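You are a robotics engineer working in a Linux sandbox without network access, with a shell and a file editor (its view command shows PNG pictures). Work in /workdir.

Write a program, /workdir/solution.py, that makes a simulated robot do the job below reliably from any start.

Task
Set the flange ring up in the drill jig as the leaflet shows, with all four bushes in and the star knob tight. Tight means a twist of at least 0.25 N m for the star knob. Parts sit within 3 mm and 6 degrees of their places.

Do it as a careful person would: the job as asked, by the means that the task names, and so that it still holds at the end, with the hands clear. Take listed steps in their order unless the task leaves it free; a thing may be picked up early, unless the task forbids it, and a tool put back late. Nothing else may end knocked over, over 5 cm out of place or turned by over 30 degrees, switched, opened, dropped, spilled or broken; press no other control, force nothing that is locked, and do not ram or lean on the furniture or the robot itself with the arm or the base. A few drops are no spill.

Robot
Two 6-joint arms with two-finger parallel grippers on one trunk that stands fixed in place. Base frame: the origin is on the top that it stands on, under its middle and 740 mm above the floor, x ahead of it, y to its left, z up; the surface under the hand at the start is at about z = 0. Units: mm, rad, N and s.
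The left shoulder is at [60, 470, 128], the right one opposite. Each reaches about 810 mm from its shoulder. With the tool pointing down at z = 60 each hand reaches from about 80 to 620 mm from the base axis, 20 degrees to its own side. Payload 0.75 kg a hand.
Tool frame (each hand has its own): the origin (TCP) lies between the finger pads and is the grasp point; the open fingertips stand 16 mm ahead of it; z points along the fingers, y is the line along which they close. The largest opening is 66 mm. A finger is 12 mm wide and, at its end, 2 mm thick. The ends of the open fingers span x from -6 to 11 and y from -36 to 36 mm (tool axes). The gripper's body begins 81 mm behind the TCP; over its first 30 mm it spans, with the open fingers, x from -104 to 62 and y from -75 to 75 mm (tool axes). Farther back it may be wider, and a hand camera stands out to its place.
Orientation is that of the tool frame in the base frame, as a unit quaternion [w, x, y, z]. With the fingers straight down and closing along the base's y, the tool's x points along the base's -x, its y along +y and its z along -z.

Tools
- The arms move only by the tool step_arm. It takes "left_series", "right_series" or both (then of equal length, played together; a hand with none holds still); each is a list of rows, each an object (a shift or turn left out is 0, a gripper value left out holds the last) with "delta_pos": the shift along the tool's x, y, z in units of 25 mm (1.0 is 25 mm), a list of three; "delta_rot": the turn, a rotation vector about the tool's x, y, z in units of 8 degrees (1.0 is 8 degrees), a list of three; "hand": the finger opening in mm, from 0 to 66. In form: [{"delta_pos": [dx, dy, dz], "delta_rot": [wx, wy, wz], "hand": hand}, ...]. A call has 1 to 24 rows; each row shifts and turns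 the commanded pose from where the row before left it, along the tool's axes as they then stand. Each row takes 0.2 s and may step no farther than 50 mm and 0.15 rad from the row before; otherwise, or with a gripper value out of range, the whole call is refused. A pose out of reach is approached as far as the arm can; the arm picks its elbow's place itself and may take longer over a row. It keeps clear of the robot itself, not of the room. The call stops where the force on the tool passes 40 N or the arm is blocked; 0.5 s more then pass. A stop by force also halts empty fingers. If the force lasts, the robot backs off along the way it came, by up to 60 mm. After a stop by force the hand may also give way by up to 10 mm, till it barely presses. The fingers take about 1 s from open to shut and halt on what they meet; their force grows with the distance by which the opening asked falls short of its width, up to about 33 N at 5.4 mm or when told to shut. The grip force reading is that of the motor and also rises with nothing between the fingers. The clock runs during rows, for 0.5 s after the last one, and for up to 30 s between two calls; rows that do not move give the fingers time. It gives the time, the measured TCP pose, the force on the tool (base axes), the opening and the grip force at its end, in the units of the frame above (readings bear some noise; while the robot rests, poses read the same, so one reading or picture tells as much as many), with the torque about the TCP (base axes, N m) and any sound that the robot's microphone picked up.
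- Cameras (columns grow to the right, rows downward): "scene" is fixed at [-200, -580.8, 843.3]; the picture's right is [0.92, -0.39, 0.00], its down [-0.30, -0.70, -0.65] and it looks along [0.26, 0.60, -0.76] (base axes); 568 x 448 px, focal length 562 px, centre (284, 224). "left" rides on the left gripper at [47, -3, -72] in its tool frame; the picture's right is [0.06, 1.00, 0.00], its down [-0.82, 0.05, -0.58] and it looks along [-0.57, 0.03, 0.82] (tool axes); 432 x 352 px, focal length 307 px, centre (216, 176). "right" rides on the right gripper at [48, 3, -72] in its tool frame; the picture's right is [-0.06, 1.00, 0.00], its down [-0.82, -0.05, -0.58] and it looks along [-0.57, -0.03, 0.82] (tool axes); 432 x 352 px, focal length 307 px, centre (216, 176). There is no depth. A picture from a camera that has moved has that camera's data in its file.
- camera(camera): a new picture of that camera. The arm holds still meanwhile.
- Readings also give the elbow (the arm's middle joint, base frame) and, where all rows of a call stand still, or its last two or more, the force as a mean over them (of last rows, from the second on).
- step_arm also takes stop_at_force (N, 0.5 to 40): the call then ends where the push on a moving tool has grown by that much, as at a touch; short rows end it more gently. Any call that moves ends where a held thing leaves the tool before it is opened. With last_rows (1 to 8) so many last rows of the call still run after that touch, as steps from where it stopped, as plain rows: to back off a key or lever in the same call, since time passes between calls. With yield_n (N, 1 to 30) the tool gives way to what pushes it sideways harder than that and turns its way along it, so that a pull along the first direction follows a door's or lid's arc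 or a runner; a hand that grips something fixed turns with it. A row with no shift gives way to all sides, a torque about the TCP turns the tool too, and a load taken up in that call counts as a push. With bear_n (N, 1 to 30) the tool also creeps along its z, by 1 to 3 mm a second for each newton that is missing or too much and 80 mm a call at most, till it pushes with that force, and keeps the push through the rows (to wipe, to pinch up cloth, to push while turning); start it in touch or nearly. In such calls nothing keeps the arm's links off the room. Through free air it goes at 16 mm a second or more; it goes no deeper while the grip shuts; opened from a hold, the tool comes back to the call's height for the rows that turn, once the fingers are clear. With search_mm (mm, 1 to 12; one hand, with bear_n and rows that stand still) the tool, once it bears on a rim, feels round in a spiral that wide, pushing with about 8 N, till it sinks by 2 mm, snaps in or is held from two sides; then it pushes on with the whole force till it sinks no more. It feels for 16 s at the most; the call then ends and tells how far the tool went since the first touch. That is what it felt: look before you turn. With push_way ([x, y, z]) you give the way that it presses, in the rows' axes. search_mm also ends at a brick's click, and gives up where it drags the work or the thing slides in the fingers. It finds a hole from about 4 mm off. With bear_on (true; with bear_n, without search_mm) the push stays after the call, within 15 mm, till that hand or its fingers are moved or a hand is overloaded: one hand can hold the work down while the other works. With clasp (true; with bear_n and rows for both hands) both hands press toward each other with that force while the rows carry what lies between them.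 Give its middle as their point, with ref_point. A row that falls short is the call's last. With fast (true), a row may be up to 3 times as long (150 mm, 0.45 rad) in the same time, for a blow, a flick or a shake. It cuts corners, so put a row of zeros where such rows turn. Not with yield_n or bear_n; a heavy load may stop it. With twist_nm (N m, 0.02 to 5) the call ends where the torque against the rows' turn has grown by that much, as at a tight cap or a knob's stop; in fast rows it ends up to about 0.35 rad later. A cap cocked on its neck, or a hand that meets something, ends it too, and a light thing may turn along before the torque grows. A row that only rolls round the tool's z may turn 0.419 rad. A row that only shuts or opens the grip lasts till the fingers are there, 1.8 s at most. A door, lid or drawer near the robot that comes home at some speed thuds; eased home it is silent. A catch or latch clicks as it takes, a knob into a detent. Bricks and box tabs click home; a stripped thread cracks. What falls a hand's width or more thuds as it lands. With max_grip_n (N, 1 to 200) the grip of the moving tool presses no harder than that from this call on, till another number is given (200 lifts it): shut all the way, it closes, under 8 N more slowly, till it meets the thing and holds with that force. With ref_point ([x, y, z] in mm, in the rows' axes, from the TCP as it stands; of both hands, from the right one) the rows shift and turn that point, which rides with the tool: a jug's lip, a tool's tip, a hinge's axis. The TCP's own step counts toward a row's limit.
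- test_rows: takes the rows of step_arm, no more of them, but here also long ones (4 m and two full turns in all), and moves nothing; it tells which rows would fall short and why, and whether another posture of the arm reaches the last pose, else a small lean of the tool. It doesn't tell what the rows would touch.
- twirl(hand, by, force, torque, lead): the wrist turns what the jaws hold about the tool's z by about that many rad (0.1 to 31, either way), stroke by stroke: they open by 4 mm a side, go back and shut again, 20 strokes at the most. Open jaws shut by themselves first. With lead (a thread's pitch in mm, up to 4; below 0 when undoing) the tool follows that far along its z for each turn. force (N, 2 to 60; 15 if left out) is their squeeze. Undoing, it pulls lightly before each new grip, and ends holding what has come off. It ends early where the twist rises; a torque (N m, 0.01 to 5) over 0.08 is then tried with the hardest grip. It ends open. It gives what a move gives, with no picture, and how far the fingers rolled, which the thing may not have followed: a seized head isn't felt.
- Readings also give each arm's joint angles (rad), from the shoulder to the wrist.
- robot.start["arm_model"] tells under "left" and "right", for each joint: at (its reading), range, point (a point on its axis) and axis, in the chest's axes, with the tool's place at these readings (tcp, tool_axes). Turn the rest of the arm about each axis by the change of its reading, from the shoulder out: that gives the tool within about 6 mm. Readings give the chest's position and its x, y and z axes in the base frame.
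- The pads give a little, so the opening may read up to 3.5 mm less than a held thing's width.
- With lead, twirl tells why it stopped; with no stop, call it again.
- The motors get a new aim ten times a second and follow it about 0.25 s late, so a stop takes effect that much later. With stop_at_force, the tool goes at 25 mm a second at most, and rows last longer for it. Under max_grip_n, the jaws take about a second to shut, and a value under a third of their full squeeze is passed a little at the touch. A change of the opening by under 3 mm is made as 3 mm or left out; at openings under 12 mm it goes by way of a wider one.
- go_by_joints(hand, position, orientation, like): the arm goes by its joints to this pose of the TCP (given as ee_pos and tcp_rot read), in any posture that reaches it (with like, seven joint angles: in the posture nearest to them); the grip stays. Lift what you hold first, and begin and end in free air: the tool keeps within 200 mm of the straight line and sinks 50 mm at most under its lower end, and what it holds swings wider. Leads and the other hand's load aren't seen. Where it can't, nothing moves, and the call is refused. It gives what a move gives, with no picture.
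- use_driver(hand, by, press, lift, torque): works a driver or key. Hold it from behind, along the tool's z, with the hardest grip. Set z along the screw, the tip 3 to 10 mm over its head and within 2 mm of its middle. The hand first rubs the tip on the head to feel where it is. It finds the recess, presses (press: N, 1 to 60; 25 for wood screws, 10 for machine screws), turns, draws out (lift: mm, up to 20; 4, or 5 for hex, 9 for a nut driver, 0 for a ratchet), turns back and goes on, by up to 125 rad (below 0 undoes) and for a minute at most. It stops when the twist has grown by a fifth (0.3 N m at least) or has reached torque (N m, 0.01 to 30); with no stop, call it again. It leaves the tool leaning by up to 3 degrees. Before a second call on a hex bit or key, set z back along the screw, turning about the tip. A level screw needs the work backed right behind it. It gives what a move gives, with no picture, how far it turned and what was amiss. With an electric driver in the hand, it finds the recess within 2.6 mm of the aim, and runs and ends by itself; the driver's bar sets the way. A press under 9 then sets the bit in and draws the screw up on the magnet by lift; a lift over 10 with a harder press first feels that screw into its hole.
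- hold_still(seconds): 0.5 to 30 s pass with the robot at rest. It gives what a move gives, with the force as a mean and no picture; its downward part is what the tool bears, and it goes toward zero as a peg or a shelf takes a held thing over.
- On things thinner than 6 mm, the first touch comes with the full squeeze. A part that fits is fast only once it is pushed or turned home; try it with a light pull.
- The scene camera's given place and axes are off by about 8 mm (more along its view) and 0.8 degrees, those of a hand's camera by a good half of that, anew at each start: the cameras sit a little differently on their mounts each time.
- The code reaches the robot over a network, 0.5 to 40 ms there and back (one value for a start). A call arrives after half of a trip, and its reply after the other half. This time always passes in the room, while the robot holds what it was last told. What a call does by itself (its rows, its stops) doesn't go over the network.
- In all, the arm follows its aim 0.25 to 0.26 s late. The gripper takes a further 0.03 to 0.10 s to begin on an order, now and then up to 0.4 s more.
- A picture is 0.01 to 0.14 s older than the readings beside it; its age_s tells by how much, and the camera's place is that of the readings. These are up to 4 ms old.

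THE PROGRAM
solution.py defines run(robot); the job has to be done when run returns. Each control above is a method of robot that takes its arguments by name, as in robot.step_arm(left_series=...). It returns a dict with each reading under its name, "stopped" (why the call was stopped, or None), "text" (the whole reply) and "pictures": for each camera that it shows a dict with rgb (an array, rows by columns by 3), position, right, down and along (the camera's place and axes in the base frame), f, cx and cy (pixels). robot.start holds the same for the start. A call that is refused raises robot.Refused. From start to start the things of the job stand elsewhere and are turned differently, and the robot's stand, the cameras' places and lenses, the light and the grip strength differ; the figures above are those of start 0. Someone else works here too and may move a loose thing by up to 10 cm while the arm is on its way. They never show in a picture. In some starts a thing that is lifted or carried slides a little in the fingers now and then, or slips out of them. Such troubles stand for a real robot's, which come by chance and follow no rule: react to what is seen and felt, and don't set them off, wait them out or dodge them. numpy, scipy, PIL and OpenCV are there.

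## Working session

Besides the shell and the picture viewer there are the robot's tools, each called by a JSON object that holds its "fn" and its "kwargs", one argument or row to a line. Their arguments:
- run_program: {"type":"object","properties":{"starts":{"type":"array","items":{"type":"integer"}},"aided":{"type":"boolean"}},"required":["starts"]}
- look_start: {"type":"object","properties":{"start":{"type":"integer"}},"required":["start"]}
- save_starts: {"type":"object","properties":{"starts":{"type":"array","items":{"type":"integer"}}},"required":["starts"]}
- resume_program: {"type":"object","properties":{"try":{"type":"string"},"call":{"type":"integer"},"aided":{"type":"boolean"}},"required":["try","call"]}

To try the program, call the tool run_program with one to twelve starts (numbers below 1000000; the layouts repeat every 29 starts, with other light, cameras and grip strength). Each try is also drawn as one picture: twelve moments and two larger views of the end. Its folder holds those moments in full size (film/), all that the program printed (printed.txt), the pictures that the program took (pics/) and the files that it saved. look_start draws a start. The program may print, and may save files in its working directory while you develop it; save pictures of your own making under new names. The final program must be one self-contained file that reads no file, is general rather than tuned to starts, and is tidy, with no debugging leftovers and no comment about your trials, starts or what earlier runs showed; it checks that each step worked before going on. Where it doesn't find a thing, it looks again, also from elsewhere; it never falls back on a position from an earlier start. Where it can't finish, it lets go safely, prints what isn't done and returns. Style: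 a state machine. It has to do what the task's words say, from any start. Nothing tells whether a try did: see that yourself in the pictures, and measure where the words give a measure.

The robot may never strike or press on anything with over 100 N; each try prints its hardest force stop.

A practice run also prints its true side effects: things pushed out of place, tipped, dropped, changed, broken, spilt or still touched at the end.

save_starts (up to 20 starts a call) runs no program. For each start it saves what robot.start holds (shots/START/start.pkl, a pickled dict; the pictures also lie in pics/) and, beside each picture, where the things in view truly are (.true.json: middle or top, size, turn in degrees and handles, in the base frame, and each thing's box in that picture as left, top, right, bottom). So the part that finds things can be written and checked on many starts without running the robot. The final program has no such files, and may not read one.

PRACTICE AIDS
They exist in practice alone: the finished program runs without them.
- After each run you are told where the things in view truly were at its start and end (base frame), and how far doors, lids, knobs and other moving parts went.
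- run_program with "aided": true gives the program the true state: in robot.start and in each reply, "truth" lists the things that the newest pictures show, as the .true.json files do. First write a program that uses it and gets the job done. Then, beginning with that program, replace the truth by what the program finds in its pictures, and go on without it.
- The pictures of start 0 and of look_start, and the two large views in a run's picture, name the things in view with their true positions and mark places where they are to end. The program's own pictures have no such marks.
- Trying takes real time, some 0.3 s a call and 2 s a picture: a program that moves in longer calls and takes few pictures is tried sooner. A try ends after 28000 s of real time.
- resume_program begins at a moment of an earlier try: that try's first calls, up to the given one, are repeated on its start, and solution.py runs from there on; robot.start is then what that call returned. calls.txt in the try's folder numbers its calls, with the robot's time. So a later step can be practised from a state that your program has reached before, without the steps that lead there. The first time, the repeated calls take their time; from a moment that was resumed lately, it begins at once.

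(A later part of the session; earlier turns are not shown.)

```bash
    corners = np.array([(-26.3, inner + 6, -60), (-4.8, inner, 0), (4.8, inner, 0),
                        (4.8, inner + 2.7, 0), (17.5, inner + 27.2, -60)])
    return corners * (1, side, 1)


def fingers_shape(gap):
    shape = Shape(0, 0)
    for side in (-1, 1):
        far_root, far_tip, near_tip, outer_tip, near_root = finger_corners(gap, side)
        for start, end in ((far_tip, (far_tip + far_root) / 2), (far_tip, near_tip),
                           (outer_tip, (3 * outer_tip + near_root) / 4)):
            samples = edge_samples(start, end, 0.8)[1:-1]
            shape.edges = np.r_[shape.edges, samples]
            inward = (-1.5, 0, 0) if start is outer_tip else (0, 1.5 * side, 0)
            shape.add_patch("finger", samples[::3, :3] + inward)
    return shape


E
cat > 2_vision.py <<'E'
# ---------------------------------------------------------------- pictures

def soft_step(value, middle, width):
    return np.clip((value - middle) / width + 0.5, 0, 1)


class View:
    """One picture, with what is needed to read edges and colours from it."""

    def __init__(self, picture, rig, gap=None):
        self.rgb = np.asarray(picture["rgb"], np.float32)
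        self.focal = picture["f"]
        self.centre = np.array([picture["cx"], picture["cy"]]) - 0.5
        self.rig, self.gap = rig, gap
        self.stated = stated_camera_pose(picture)
        self.usable = np.zeros(self.rgb.shape[:2], np.uint8)
        self.usable[3:-3, 3:-3] = 1

    def project(self, points):
        """Pixels of points given in the camera's frame."""
        return points[..., :2] / np.maximum(points[..., 2:], 5) * self.focal + self.centre

    def index(self, pixels):
        rows, columns = self.usable.shape
        return (np.clip(np.rint(pixels[..., 1]), 0, rows - 1).astype(int),
                np.clip(np.rint(pixels[..., 0]), 0, columns - 1).astype(int))

    def shows(self, points):
        return self.usable[self.index(self.project(points))] > 0

    def mask_fingers(self, grip_in_camera):
        for side in (-1, 1):
            corners = finger_corners(self.gap, side)
            corners = np.r_[corners, corners[[-1, 0]] + (0, 80 * side, 0)]
            pixels = self.project(transform(grip_in_camera, corners))
            pixels[0] += 2 * (pixels[0] - pixels[1])
            pixels[-1, 1] = pixels[0, 1]
            outline = [np.rint(pixels).astype(np.int32)]
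            cv2.fillPoly(self.usable, outline, 0)
            cv2.polylines(self.usable, outline, True, 0, 7)

    @cached_property
    def tint(self):
        """Log of red to green, of blue to green and of brightness, less those of the bench."""
        logs = np.log(cv2.GaussianBlur(self.rgb, (0, 0), 0.7) + 8)
        tint = np.dstack([logs[..., 0] - logs[..., 1], logs[..., 2] - logs[..., 1], logs.mean(2)])
        lit = tint[(tint[..., 2] > 3.7) & (tint[..., 1] < 0.25) & (self.usable > 0)]
        if len(lit) > 500:
            greenest = np.median(lit[lit[:, 0] < np.percentile(lit[:, 0], 6) + 0.12], axis=0)
            if self.rig.bench_tint is None or greenest[0] < self.rig.bench_tint[0] + 0.08:
                self.rig.bench_tint = greenest
        return tint if self.rig.bench_tint is None else tint - self.rig.bench_tint

    def likeness(self, material, index):
        """How well the pixels' colours suit a material, from 0 to 1."""
        if material == "finger":
            return soft_step(self.rgb[index].mean(-1), 55, -40)
        red, blue, light = np.moveaxis(self.tint[index], -1, 0)
        if material == "bench":
            return soft_step(red, 0.14, -0.08) * soft_step(abs(blue), 0.17, -0.08)
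        if material == "red":
            return soft_step(red + blue, 0.65, 0.3)
        if material == "brass":
            return soft_step(blue, -0.22, -0.16) * soft_step(red + blue, 0.6, -0.3)
        if material == "dark":
            return soft_step(light, -0.2, -0.5)
        grey = soft_step(red, 0.15, 0.08) * soft_step(red, 0.6, -0.15) * soft_step(blue, -0.27, 0.1)
        if material == "wood":
            return grey * soft_step(light, 0, 0.3) * np.maximum(soft_step(blue, -0.03, -0.06),
                                                                soft_step(light, 0.5, 0.2))
        if material == "black":
            return grey * soft_step(light, -0.1, -0.4)
        if material == "iron":
            return grey * soft_step(blue, 0.02, 0.05) * soft_step(light, -0.7, 0.3)
        return grey * soft_step(blue, -0.06, 0.06) * soft_step(light, -0.45, 0.3)

    def colour_scores(self, shape, poses, unseen=0.4):
        """For each pose in the camera's frame, how well each colour patch is met."""
        scores = []
        for material, points in shape.patches:
            seen = np.einsum("kij,nj->kni", poses[:, :3, :3], points) + poses[:, None, :3, 3]
            index = self.index(self.project(seen))
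            scores.append(np.where(self.usable[index], self.likeness(material, index), unseen).mean(1))
        return np.array(scores).T

    @cached_property
    def edge_maps(self):
        """For eight directions, whether an edge with that normal lies close to a pixel."""
        smooth = cv2.GaussianBlur(self.rgb, (0, 0), 1.0)
        across, down = cv2.Sobel(smooth, -1, 1, 0) / 8, cv2.Sobel(smooth, -1, 0, 1) / 8
        cosine, sine = (across ** 2 - down ** 2).sum(2), 2 * (across * down).sum(2)
        power = np.hypot(cosine, sine) + 1e-6
        strength = soft_step(np.sqrt(power) / (1.5 + 0.02 * smooth.mean(2)), 1.3, 1.6)
        maps = []
        for angle in np.arange(8) * np.pi / 4:
            aligned = soft_step((cosine * np.cos(angle) + sine * np.sin(angle)) / power, 0.7, 0.4)
            near = cv2.GaussianBlur(cv2.dilate(strength * aligned, np.ones((3, 3))), (0, 0), 1.0)
            maps.append(np.where(self.usable, near, 0.3))
        return np.array(maps, np.float32)

    def trace(self, pixels, normals, reach):
        """Edges along each normal: their offsets in pixels and strengths from 0 to 1."""
        offsets = np.arange(-reach - 2, reach + 2.25, 0.5)
        profile = 0
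        for shift in (-1, 0, 1):
            beside = pixels + shift * normals[:, ::-1] * (1, -1)
            grid = (beside[:, None] + offsets[:, None] * normals[:, None]).astype(np.float32)
            profile = profile + cv2.remap(self.rgb, grid, None, cv2.INTER_CUBIC,
                                          borderMode=cv2.BORDER_REPLICATE) / 3
        slope = 2 * np.linalg.norm(gaussian_filter1d(profile, 1.2, axis=1, order=1), axis=2)
        before, middle, after = slope[:, 3:-5], slope[:, 4:-4], slope[:, 5:-3]
        bend = np.minimum(before - 2 * middle + after, -1e-6)
        places = offsets[4:-4] + 0.5 * np.clip(0.5 * (before - after) / bend, -1, 1)
        contrast = np.maximum(middle / (1.5 + 0.02 * profile[:, 4:-4].mean(2)) - 0.5, 0)
        is_peak = (middle >= before) & (middle > after)
        standing_out = middle / (cv2.dilate(middle, np.ones((1, 13))) + 1e-6)
        return places, is_peak * contrast / (contrast + 1) * soft_step(standing_out, 0.3, 0.4)


def stated_camera_pose(picture):
    axes = np.c_[picture["right"], picture["down"], picture["along"]]
    return make_pose(picture["position"], Rotation.from_matrix(axes).as_matrix())


class Match:
    """Fit of a shape's edges to a picture, from a guessed pose in the camera's frame."""

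    EDGE_NOISE = 0.7      # pixels, for each 4 pixels of edge

    def __init__(self, view, shape, guess, covariance, blockers):
        self.view, self.shape, self.guess, self.blockers = view, shape, guess, blockers
        self.root = np.linalg.cholesky(covariance + np.diag(spread(0.02, 0.02, 0.01, 0.01) ** 2))
        self.shift = np.zeros(6)      # twist from the guess, in standard deviations
        self.information, self.pull = np.zeros((6, 6)), np.zeros(6)
        self.support = self.share = 0.0
        if self.sample():
            self.search_picture()
        for reach in (7, 4, 2):
            if not self.sample():
                self.support = 0.0
                break
            self.refine(reach)
        self.colours = view.colour_scores(shape, self.pose[None], unseen=0.6)[0]

    @property
    def pose(self):
        return self.guess @ from_twist(self.root @ self.shift)

    def sample(self):
        """Pick the edge points in sight; note how they move with the pose."""
        pose, view = self.pose, self.view
        eye = inverse(pose)[:3, 3]
        edges = self.shape.edges_from(eye)
        edges = edges[~self.shape.hides(edges[:, :3], eye, -0.4)]
        sure_count = edges[:, 6].sum()
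        edges = edges[view.shows(transform(pose, edges[:, :3]))]
        for shape, other in self.blockers:
            back = inverse(other)
            edges = edges[~shape.hides(transform(back @ pose, edges[:, :3]), back[:3, 3], 0.8)]
        self.share = edges[:, 6].sum() / max(sure_count, 1)
        if edges[:, 6].sum() < 10:
            return False
        points = transform(pose, edges[:, :3])
        self.pixels = view.project(points)
        steps = view.project(transform(pose, edges[:, :3] + edges[:, 3:6])) - self.pixels
        lengths = np.linalg.norm(steps, axis=1) + 1e-9
        self.normals = steps[:, ::-1] * (1, -1) / lengths[:, None]
        self.weights, self.sure = np.minimum(lengths / 4, 1), edges[:, 6]
        moves = [np.broadcast_to(axis, points.shape) for axis in np.eye(3)]
        moves += [np.cross(axis, edges[:, :3]) for axis in np.eye(3)]
        moves = np.einsum("ij,knj->nik", pose[:3, :3], np.array(moves))
        depth = points[:, 2, None, None]
        self.flow = view.focal / depth * (moves[:, :2] - points[:, :2, None] / depth * moves[:, 2:])
        self.slopes = np.einsum("ni,nik->nk", self.normals, self.flow)
        return True

    def trial_shifts(self, step, reach, most):
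        """Grid of pose changes, `step` pixels apart, along the directions that show most."""
        scaled = self.slopes @ self.root * np.sqrt(2 * self.weights / self.weights.sum())[:, None]
        _, gains, directions = np.linalg.svd(scaled, full_matrices=False)
        spans = np.minimum(3 * gains, reach)
        while np.prod(2 * (spans // step) + 1) > most:
            step *= 1.1
        axes = [np.arange(-(span // step), span // step + 1) * step / max(gain, 1e-6)
                for span, gain in zip(spans, gains)]
        return np.stack(np.meshgrid(*axes), -1).reshape(-1, 6) @ directions, step

    def search_picture(self):
        """Where the guess may be many pixels off, try out poses from coarse to fine."""
        reach = 150
        while reach > 4:
            shifts, step = self.trial_shifts(3, reach, 9000)
            if len(shifts) < 20:
                return
            some = slice(None, None, len(self.pixels) // 110 + 1)
            twists = (shifts @ self.root.T).astype(np.float32)
            pixels = self.pixels[some] + np.einsum("nik,hk->hni", self.flow[some], twists, optimize=True)
            facing = np.rint(np.arctan2(*self.normals[some].T[::-1]) * 8 / np.pi).astype(int) % 8
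            weights = self.weights[some] * (0.5 + self.sure[some])
            scores = self.view.edge_maps[(facing, *self.view.index(pixels))] @ weights / weights.sum()
            scores -= 0.008 * ((self.shift + shifts) ** 2).sum(1)
            best = np.argsort(-scores)[:150]
            pose = self.pose
            poses = np.array([pose @ from_twist(twist) for twist in twists[best]])
            colours = self.view.colour_scores(self.shape, poses).mean(1)
            self.shift = self.shift + shifts[best[np.argmax(scores[best] + 0.5 * colours)]]
            reach = 1.5 * step if step > 3.5 and self.sample() else 0

    def refine(self, reach):
        places, strengths = self.view.trace(self.pixels, self.normals, reach)
        slopes, rows = self.slopes @ self.root, np.arange(len(places))
        change = np.zeros(6)
        if reach > 2:
            grid = np.arange(-reach, reach + 0.1, 0.25)
            rewards = (strengths[..., None] * np.exp(-(places[..., None] - grid) ** 2 / (0.3 * reach))).max(1)
            shifts, _ = self.trial_shifts(reach / 6, reach * 0.6, 3000)
            cells = np.clip(np.rint((shifts @ slopes.T + reach) * 4), 0, len(grid) - 1).astype(int)
            scores = rewards[rows, cells] @ self.weights / self.weights.sum()
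            change = shifts[np.argmax(scores - 0.004 * ((self.shift + shifts) ** 2).sum(1))]
        for width in (1.5, 1.0, 0.7, 0.6):
            misses = places - (slopes @ change)[:, None]
            fitness = strengths / (1 + (misses / (1.5 * width)) ** 2) ** 2
            nearest = fitness.argmax(1)
            weights = self.weights * fitness[rows, nearest] / self.EDGE_NOISE ** 2
            found = places[rows, nearest]
            change = np.linalg.solve(slopes.T * weights @ slopes + np.eye(6),
                                     slopes.T @ (weights * found) - self.shift)
        self.shift = self.shift + change
        misses = found - slopes @ change
        self.information = self.slopes.T * weights @ self.slopes
        self.pull = self.slopes.T @ (weights * misses)
        met = (abs(misses) < 1.2) & (strengths[rows, nearest] > 0.25)
        self.support = np.average(met, weights=self.weights * self.sure)


def candidates(view, camera, shape, count=3):
    """Level poses on the bench at which the picture has the shape's colours."""
    step = np.clip(shape.radius / 7, 3, 8)
    grid = np.mgrid[WORK_X[0]:WORK_X[1]:step, WORK_Y[0]:WORK_Y[1]:step, 0:1].reshape(3, -1).T
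    to_camera = inverse(camera)
    material, points = shape.patches[0]
    probes = ring_points(np.hypot(*points[:, :2].T).min(), points[0, 2], 6)
    index = view.index(view.project(transform(to_camera, grid[:, None] + probes)))
    grid = grid[(view.likeness(material, index) * view.usable[index]).mean(1) > 0.3]
    if not len(grid):
        return []
    yaws = np.arange(0, shape.period, 9 * DEG) if shape.period > 2 else [0.0]
    scores = []
    for yaw in yaws:
        poses = np.tile(to_camera @ level_pose(yaw=yaw), (len(grid), 1, 1))
        poses[:, :3, 3] = transform(to_camera, grid)
        colours = view.colour_scores(shape, poses)
        scores.append(colours.prod(1) ** (1 / colours.shape[1]))
    scores, found = np.array(scores), []
    while len(found) < count and scores.max() > 0.5:
        turn, place = np.unravel_index(scores.argmax(), scores.shape)
        found.append(level_pose(*grid[place], yaws[turn]))
        scores[:, np.linalg.norm(grid - grid[place], axis=1) < 20] = 0
    return found


E
cat > 3_belief.py <<'E'
# ---------------------------------------------------------------- arm geometry

WORK_X, WORK_Y = (-130, 450), (-520, 520)      # the part of the bench that the hands can serve
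UPPER_ARM, UPPER_ARM_LEAN = np.hypot(300, 59.55), np.arctan2(59.55, 300)
FOREARM, HAND_LENGTH = 300.0, 199.7
LONGEST_REACH = UPPER_ARM + FOREARM - 8
FINGERTIPS = make_pose((2.8, 0, 17))           # the grip frame, in the tool frame
POINTING_DOWN = make_pose(rotation=np.diag([-1.0, 1, -1]))


def tool_pose(shoulder, joints):
    waist = rot_z(joints[0])
    elbow = shoulder + waist @ rot_y(joints[1] + UPPER_ARM_LEAN)[:, 2] * UPPER_ARM
    forearm = waist @ rot_y(joints[1] + joints[2] - np.pi / 2)
    hand = forearm @ rot_x(joints[3]) @ rot_y(joints[4]) @ rot_x(joints[5])
    return make_pose(elbow + forearm[:, 0] * FOREARM + hand[:, 0] * HAND_LENGTH, hand @ rot_y(np.pi / 2))


def joint_angles(shoulder, tool):
    """Joints for a tool pose; one that is too far off is drawn in at the same height."""
    wrist = tool[:3, 3] - tool[:3, 2] * HAND_LENGTH - shoulder
    out = min(np.hypot(*wrist[:2]), np.sqrt(max(LONGEST_REACH ** 2 - wrist[2] ** 2, 1)))
    span = np.clip(np.hypot(out, wrist[2]), 50, LONGEST_REACH)
    waist = np.arctan2(wrist[1], wrist[0])
    lift = np.arctan2(out, wrist[2]) - np.arccos((UPPER_ARM ** 2 + span ** 2 - FOREARM ** 2) / (2 * UPPER_ARM * span))
    bend = np.arccos((span ** 2 - UPPER_ARM ** 2 - FOREARM ** 2) / (2 * UPPER_ARM * FOREARM))
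    hand = (rot_z(waist) @ rot_y(lift + bend - np.pi / 2)).T @ tool[:3, :3] @ rot_y(-np.pi / 2)
    return np.array([waist, lift - UPPER_ARM_LEAN, bend + UPPER_ARM_LEAN, np.arctan2(hand[1, 0], -hand[2, 0]),
                     np.arccos(np.clip(hand[0, 0], -1, 1)), np.arctan2(hand[0, 1], hand[0, 2])])


def read_tool(reply, side):
    w, x, y, z = reply[side + "_tcp_rot"]
    return make_pose(reply[side + "_ee_pos"], Rotation.from_quat([x, y, z, w]).as_matrix())


# ---------------------------------------------------------------- what is known

class SceneRig:
    """The fixed camera; its errors are a twist of its stated pose."""

    name = "scene"
    prior = np.r_[8, 8, 14, np.full(3, 0.7 * DEG)]

    def __init__(self):
        self.errors = np.zeros(len(self.prior))
        self.bench_tint = None

    def correct(self, change):
        self.errors = self.errors + change

    def camera(self, errors):
        return self.stated @ from_twist(errors)


class HandRig(SceneRig):
    """An arm with its camera, and the errors that lie between its readings and the truth."""

    MOUNT, JOINTS, FOOT, SAG, LOCAL = slice(0, 6), slice(6, 12), slice(12, 18), slice(18, 20), slice(20, 26)
    prior = np.r_[spread(4, 5, 0.35, 0.35), np.array([1.3, 0.8, 0.8, 3.5, 1.5, 2.5]) * DEG,
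                  spread(3, 3, 0.5, 0.1), 0.4 * DEG, 0.6 * DEG, spread(0.5, 0.5, 0.12, 0.12)]

    def __init__(self, side, start):
        super().__init__()
        self.name = side
        self.shoulder = np.add(start["arm_model"][side]["point"][1], np.round(start["chest position"]))
        tool = read_tool(start, side)
        self.joints = joint_angles(self.shoulder, tool)
        self.stated_mount = inverse(tool) @ stated_camera_pose(start["pictures"][side])

    def grip(self, errors, joints=None):
        """True pose of the fingertips for the joints' readings."""
        joints = self.joints if joints is None else joints
        forearm_out = np.sin(joints[1] + joints[2])
        true = joints + errors[self.JOINTS]
        true[1:3] += errors[self.SAG] * (2 * np.sin(joints[1] + UPPER_ARM_LEAN) + forearm_out - 1.5, forearm_out)
        foot = make_pose(self.shoulder) @ from_twist(errors[self.FOOT])
        return foot @ tool_pose(np.zeros(3), true) @ FINGERTIPS @ from_twist(errors[self.LOCAL])

    def mount(self, errors):
        """True pose of the camera in the grip frame."""
        return inverse(FINGERTIPS) @ self.stated_mount @ from_twist(errors[self.MOUNT])

    def camera(self, errors):
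        return self.grip(errors) @ self.mount(errors)

    def joints_for(self, grip):
        """The readings at which the fingertips truly have this pose."""
        tool = grip @ inverse(FINGERTIPS)
        for _ in range(4):
            joints = joint_angles(self.shoulder, tool)
            tool = grip @ inverse(self.grip(self.errors, joints)) @ tool_pose(self.shoulder, joints)
        return joint_angles(self.shoulder, tool)


class Body:
    """A thing in the room. Its pose is given in its parent: a body, a hand, or None for the bench."""

    prior = np.zeros(6)

    def __init__(self, name, shape):
        self.name, self.shape = name, shape
        self.parent = self.local = None

    def correct(self, change):
        if self.local is not None:
            self.local = self.local @ from_twist(change)

    @property
    def known(self):
        return self.local is not None and (not isinstance(self.parent, Body) or self.parent.known)

    @property
    def pose(self):
        if isinstance(self.parent, HandRig):
            return self.parent.grip(self.parent.errors) @ self.local
        return self.local if self.parent is None else self.parent.pose @ self.local


def pose_slopes(function, errors):
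    """A pose that depends on the errors, and its twist for a change of each of them."""
    pose = function(errors)
    changes = inverse(pose) @ np.array([function(errors + step) for step in np.eye(len(errors)) * 1e-6]) / 1e-6
    return pose, changes[:, [0, 1, 2, 2, 0, 1], [3, 3, 3, 1, 2, 0]].T


class Belief:
    """Kalman filter over the rigs' errors and the bodies' poses."""

    def __init__(self, rigs, bodies):
        self.bodies = bodies
        members = [*rigs, *bodies]
        ends = np.cumsum([len(member.prior) for member in members])
        self.span = {member: slice(end - len(member.prior), end) for member, end in zip(members, ends)}
        self.covariance = np.diag(np.concatenate([member.prior for member in members]) ** 2)

    def fade(self, span, keep, deviations):
        self.covariance[span] *= keep
        self.covariance[:, span] *= keep
        self.covariance[span, span] += np.diag(deviations ** 2)

    def place(self, body, parent, local, deviations):
        body.parent, body.local = parent, local
        self.fade(self.span[body], 0, deviations)

    def loosen(self, body, deviations):
        self.fade(self.span[body], 1, deviations)

    def move_arm(self, rig, joints, jolt=0.0):
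        """Take new readings; the error that is peculiar to a posture fades with the way gone."""
        way = np.abs(joints - rig.joints) @ (400, 400, 400, 200, 200, 30) + jolt
        keep = np.exp(-way / 200)
        rig.joints = joints
        rig.errors[rig.LOCAL] *= keep
        end = self.span[rig].stop
        self.fade(slice(end - 6, end), keep, rig.prior[rig.LOCAL] * np.sqrt(1 - keep ** 2))

    def in_camera(self, rig, body):
        """The body's pose in the camera's frame, and its twist for a change of the state."""
        slopes = np.zeros((6, len(self.covariance)))
        pose, link = np.eye(4), body
        while isinstance(link, Body):
            if link in self.span:
                slopes[:, self.span[link]] = adjoint(inverse(pose))
            pose, link = link.local @ pose, link.parent
        if link is not None and link is not rig:
            pose = link.grip(link.errors) @ pose
        camera, camera_slopes = pose_slopes(rig.mount if link is rig else rig.camera, rig.errors)
        pose = inverse(camera) @ pose
        slopes[:, self.span[rig]] = -adjoint(inverse(pose)) @ camera_slopes
        return pose, slopes

    def match(self, view, body, slack=None):
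        """Fit a body to a picture; `slack` is added to what is believed about its place."""
        pose, slopes = self.in_camera(view.rig, body)
        covariance = slopes @ self.covariance @ slopes.T
        if slack is not None:
            covariance = covariance + np.diag(slack ** 2)
        to_camera = inverse(view.rig.camera(view.rig.errors))
        blockers = [(other.shape, to_camera @ other.pose) for other in self.bodies
                    if other.known and other is not body
                    and np.linalg.norm(other.pose[:2, 3] - body.pose[:2, 3]) < 200]
        return Match(view, body.shape, pose, covariance, blockers)

    def absorb(self, body, match):
        """Correct everything by one fit."""
        total = np.zeros(len(self.covariance))
        for _ in range(3):
            pose, slopes = self.in_camera(match.view.rig, body)
            linked = self.covariance @ slopes.T
            gain = linked @ np.linalg.inv(np.eye(6) + match.information @ slopes @ linked)
            miss = to_twist(inverse(pose) @ match.pose) + slopes @ total
            change = gain @ (match.information @ miss + match.pull) - total
            total += change
            for member, span in self.span.items():
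                member.correct(change[span])
        self.covariance -= gain @ match.information @ linked.T
        self.covariance = (self.covariance + self.covariance.T) / 2

    def track(self, view, body, support=0.6, share=0.15):
        """Correct by a body that shows where it is believed to be; tell whether it does."""
        match = self.match(view, body)
        seen = match.support >= support and match.share >= share and match.colours[0] > 0.35
        if seen:
            self.absorb(body, match)
        return seen

    def detect(self, view, body):
        """Seek a body anywhere on the bench in this picture; tell whether it was found."""
        shape, before = body.shape, (body.parent, body.local, self.covariance.copy())
        deviations = spread(4, 0.05, 0.05, 8 if shape.period else 0)
        turns = {2 * np.pi: (0, np.pi), 2 * np.pi / 5: (0, 24 * DEG, 48 * DEG)}.get(shape.period, (0,))
        middle = make_pose(shape.patches[0][1].mean(0) * (1, 1, 0))
        fits = []
        for pose, turn in itertools.product(candidates(view, view.rig.camera(view.rig.errors), shape), turns):
            self.place(body, None, pose @ middle @ level_pose(yaw=turn) @ inverse(middle), deviations)
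            guess, slopes = self.in_camera(view.rig, body)
            doubt = np.sqrt(np.diag(slopes @ self.covariance @ slopes.T))
            doubt[[0, 1, 5]] = deviations[[0, 1, 5]] + np.r_[doubt[2], doubt[2], 0] * 0.5
            match = Match(view, shape, guess, np.diag(doubt ** 2), [])
            if match.support > 0.6 and match.share > 0.55 and match.colours.min() > 0.35:
                fits.append((match.support + match.colours.mean(), body.local, match))
        if not fits:
            body.parent, body.local, self.covariance = before
            return False
        _, pose, match = max(fits, key=lambda fit: fit[0])
        self.place(body, None, pose, spread(60, 0.05, 0.05, 30 if shape.period else 0))
        self.absorb(body, match)
        return True


E
cd ../dev; cat > mk.sh <<'E'
#!/bin/bash
# builds dev/core.py (final form) and solution.py (with logging when $1 is given)
cd /workdir; cat src/[0-9]_*.py > dev/core.py
if [ -n "$1" ]; then cat dev/core.py dev/wrap.py > solution.py; [ -f "$1" ] && cat "$1" >> solution.py; fi; true
E
chmod +x mk.sh; ./mk.sh; cat > t1.py <<'E'
from core import *
import pickle,json,time,sys
np.set_printoptions(precision=2,suppress=True,linewidth=200)
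SH={'jig base':(jig_shape(),13),'button stand':(stand_shape(3),0),'centring boss':(boss_shape(),0),'flange ring':(flange_shape(),0),'bush plate':(plate_shape(),16),'bush stand':(stand_shape(4),0),'thrust collar':(collar_shape(),0),'star knob':(knob_shape(),0)}
if __name__=='__main__':
  for s in range(int(sys.argv[1]),29,2):
    d=pickle.load(open(f'../shots/{s}/start.pkl','rb'));T={t['name']:t for t in json.load(open(f'../shots/{s}/pics/000_scene.true.json'))['things']}
    rig=SceneRig();H=[HandRig(h,d) for h in('left','right')];B=[Body(n,SH[n][0]) for n in SH];b=Belief([rig,*H],B)
    v=View(d['pictures']['scene'],rig);rig.stated=v.stated;o=[];t0=time.time()
    ab=b.absorb;last=[]
    b.absorb=lambda body,m:(last.append(m),ab(body,m))
    for x in B:
        if b.detect(v,x):
            p=transform(x.pose,[SH[x.name][1],0,0]);t=T.get(x.name);m=last[-1]
            o.append((f"{np.linalg.norm(p[:2]-t['centre'][:2]):3.0f}" if t else '  ?')+(f"/{(yaw_of(x.pose)/DEG-t['yaw']+45)%(x.shape.period/DEG)-45:3.0f}" if x.shape.period>2 and t else '')+f' s{m.support:.2f} c{m.colours.min():.1f}')
        else: o.append('---'+x.name)
    for h in H:
        v=View(d['pictures'][h.name],h,66);f=Body('f',fingers_shape(d[h.name+'_finger_gap']));f.parent=h;f.local=np.eye(4);m=b.match(v,f);o.append(f'F{m.support:.2f}')
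    print(s,' | '.join(o),round(time.time()-t0,1))
E
export OMP_NUM_THREADS=1; python3 t1.py 0 > ../tmp/o0 2>&1 & python3 t1.py 1; wait; cat ../tmp/o0
```

```text
1  10/ -0 s1.00 c0.8 |   8/ -1 s1.00 c0.9 |   8 s0.83 c0.9 |  10 s0.84 c0.5 |  16/ -1 s0.98 c0.7 |  11/ -0 s1.00 c0.5 |  13 s1.00 c0.9 |  13 s0.98 c0.6 | F1.00 | F1.00 1.6
3  21/  1 s1.00 c1.0 |   ? s1.00 c1.0 |  20 s0.86 c0.9 |  21 s1.00 c1.0 |  18/  1 s0.98 c1.0 | 351/ 33 s0.86 c0.7 |  16 s1.00 c1.0 |  15 s0.92 c1.0 | F1.00 | F1.00 1.8
5  16/ -1 s1.00 c0.8 |  19/ -1 s0.99 c0.5 | ---centring boss |  20 s1.00 c0.8 |  15/ -0 s0.97 c0.8 |  13/ -1 s1.00 c1.0 |  14 s1.00 c1.0 |  14 s0.99 c1.0 | F0.99 | F1.00 1.6
7   7/ -0 s1.00 c0.8 |   6/  0 s1.00 c0.5 | ---centring boss | ---flange ring |   6/ -0 s0.97 c0.9 |   7/  0 s1.00 c0.5 |   6 s1.00 c1.0 |   6 s0.95 c1.0 | F1.00 | F1.00 1.6
9   4/ -0 s0.85 c0.8 |   3/  0 s1.00 c1.0 |   3 s0.83 c1.0 |   2 s0.73 c0.7 | ---bush plate |   2/  1 s1.00 c0.5 |  12 s0.61 c0.5 | ---star knob | F1.00 | F1.00 1.8
11  11/ -0 s0.93 c0.7 |   ? s0.93 c0.5 |  13 s0.98 c0.8 |  11 s0.83 c0.5 |  15/ -1 s0.99 c0.8 |  14/ -0 s0.98 c1.0 |  15 s0.99 c1.0 |  15 s0.95 c1.0 | F0.97 | F1.00 1.8
13   6/ -1 s1.00 c1.0 |   5/ -0 s1.00 c1.0 |   6 s0.77 c0.9 |   6 s0.98 c0.8 |   8/ -1 s0.98 c1.0 |   8/ -1 s1.00 c0.9 |   5 s1.00 c1.0 |   9 s0.94 c0.7 | F1.00 | F1.00 1.5
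15   6/  0 s0.99 c0.9 | 416/-13 s0.92 c0.5 |   7 s0.95 c0.9 |  10 s1.00 c0.9 |   5/  0 s0.98 c1.0 |   5/  1 s1.00 c1.0 |   5 s1.00 c1.0 |   3 s0.98 c1.0 | F0.97 | F1.00 1.4
17  13/  1 s0.99 c0.8 |   9/  0 s0.99 c0.7 |  13 s0.83 c0.9 |  14 s0.90 c0.7 |  17/ -0 s0.98 c0.7 |  12/  1 s1.00 c0.5 |  14 s1.00 c0.9 | ---star knob | F1.00 | F1.00 1.4
19 ---jig base |  22/  1 s1.00 c1.0 |  28 s0.88 c0.8 | 257 s0.64 c0.4 |  25/  0 s0.98 c1.0 | 342/ -6 s0.89 c0.7 |  24 s0.78 c0.6 |  23 s0.84 c0.5 | F1.00 | F1.00 1.8
21  12/ -1 s0.93 c0.8 |  15/ -1 s1.00 c1.0 |  13 s0.71 c1.0 | ---flange ring | ---bush plate |  16/ -1 s0.95 c0.5 |  14 s1.00 c0.9 |  15 s0.88 c0.8 | F1.00 | F1.00 1.4
23   6/  0 s1.00 c1.0 |   6/ -0 s1.00 c1.0 |   5 s0.93 c1.0 |   6 s1.00 c1.0 |   6/  0 s0.97 c0.8 |   4/  0 s1.00 c1.0 |   5 s1.00 c1.0 |   5 s0.90 c0.5 | F1.00 | F1.00 1.5
25   6/  0 s1.00 c1.0 |   ? s1.00 c1.0 |   7 s0.72 c1.0 |   6 s1.00 c1.0 |   5/ -0 s0.99 c1.0 |   ? s1.00 c0.8 |   3 s1.00 c1.0 |   4 s0.90 c1.0 | F1.00 | F0.96 1.5
27   5/ -0 s1.00 c0.8 |   8/ -0 s1.00 c0.5 | ---centring boss |  10 s0.97 c0.6 |   5/ -0 s1.00 c0.9 |   4/  1 s1.00 c0.8 |   4 s1.00 c1.0 |   3 s0.97 c1.0 | F1.00 | F1.00 1.3
0  11/ -0 s0.98 c0.9 | 554/ 11 s0.92 c0.5 |   8 s0.95 c0.9 |  14 s1.00 c0.7 |   9/ -1 s0.94 c1.0 |   6/  0 s0.98 c1.0 |   7 s0.97 c1.0 |   6 s0.91 c1.0 | F1.00 | F1.00 2.1
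2  13/ -0 s1.00 c0.9 |   ? s1.00 c1.0 |  12 s0.87 c0.9 |  13 s0.89 c0.4 |  15/  1 s0.97 c0.8 |   ? s0.83 c0.7 |  14 s1.00 c0.8 |  13 s0.90 c0.5 | F1.00 | F1.00 1.6
4 ---jig base |  23/  0 s1.00 c1.0 |  20 s0.91 c1.0 | ---flange ring |  18/ -1 s1.00 c1.0 |  17/ -0 s1.00 c1.0 |  18 s1.00 c1.0 |  18 s0.93 c0.8 | F1.00 | F1.00 1.9
6 ---jig base |  12/ -1 s0.94 c0.7 | 639 s0.63 c0.6 | ---flange ring |  11/ -0 s1.00 c1.0 |   8/  0 s1.00 c1.0 |   9 s1.00 c1.0 |   8 s0.86 c0.7 | F1.00 | F1.00 1.9
8   2/  0 s0.96 c0.8 |   2/  0 s1.00 c1.0 |   3 s0.81 c1.0 |   6 s0.89 c0.5 | ---bush plate |   2/  0 s1.00 c1.0 |   3 s1.00 c1.0 | ---star knob | F1.00 | F1.00 1.5
10   4/  0 s1.00 c0.7 |   ? s0.97 c0.5 |   3 s0.96 c0.8 |   6 s1.00 c0.8 |  30/201 s0.72 c0.4 |   ? s1.00 c0.6 |   3 s1.00 c1.0 |   2 s0.99 c0.8 | F0.98 | F0.99 1.6
12  16/  0 s1.00 c0.7 |  18/  0 s0.99 c0.5 |  17 s0.91 c0.8 |  21 s1.00 c0.8 |  22/  1 s1.00 c0.7 | 422/-25 s0.89 c0.6 |  18 s1.00 c0.8 |  15 s0.98 c0.6 | F1.00 | F1.00 1.2
14  20/273 s0.66 c0.6 |  35/  3 s0.95 c0.7 |  29 s0.94 c0.8 |  12 s0.97 c0.6 |  46/  4 s0.91 c0.6 | 394/-18 s0.86 c0.7 |  54 s1.00 c0.8 | ---star knob | F1.00 | F1.00 1.3
16   8/  0 s1.00 c1.0 |   ? s1.00 c1.0 |   8 s0.88 c1.0 |  11 s1.00 c1.0 |   5/ -0 s0.96 c0.8 |   ? s1.00 c1.0 |   6 s1.00 c1.0 |   6 s0.90 c1.0 | F1.00 | F1.00 1.8
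18  24/ -0 s1.00 c1.0 |   ? s0.90 c0.5 |  25 s1.00 c0.9 |  26 s1.00 c1.0 |  24/  1 s0.89 c0.4 |   ? s1.00 c1.0 |  23 s1.00 c1.0 |  22 s0.96 c0.9 | F0.99 | F1.00 1.6
20  16/ -1 s0.99 c1.0 |  12/ -1 s1.00 c1.0 |  14 s0.86 c1.0 |   9 s1.00 c1.0 |  18/ -1 s0.97 c1.0 |  14/ -1 s1.00 c1.0 |  15 s1.00 c1.0 |  17 s0.99 c0.9 | F1.00 | F1.00 1.2
22   5/ -0 s0.98 c0.9 |   5/ -0 s1.00 c1.0 |   5 s0.83 c1.0 |   3 s0.99 c0.8 | ---bush plate |   5/  0 s1.00 c1.0 |   4 s0.86 c0.9 |   6 s0.93 c0.9 | F1.00 | F1.00 1.2
24  12/  0 s1.00 c1.0 |  13/  0 s1.00 c1.0 |  12 s0.80 c1.0 |  10 s1.00 c1.0 |   6/  1 s0.99 c1.0 |   ? s1.00 c1.0 |   6 s1.00 c1.0 |   4 s0.89 c0.4 | F1.00 | F1.00 1.3
26  19/  1 s1.00 c0.8 |   ? s0.94 c0.5 | 190 s0.81 c0.7 |  22 s1.00 c0.8 |  20/  1 s0.99 c0.6 |   ? s1.00 c0.5 |  20 s1.00 c1.0 |  20 s0.94 c0.9 | F0.98 | F0.99 1.5
28 ---jig base | 363/ 24 s0.95 c0.5 | ---centring boss |   8 s1.00 c0.9 |   8/  0 s1.00 c0.9 |   8/ -0 s1.00 c0.5 |   7 s1.00 c1.0 |   7 s0.97 c0.8 | F1.00 | F1.00 1.6
```

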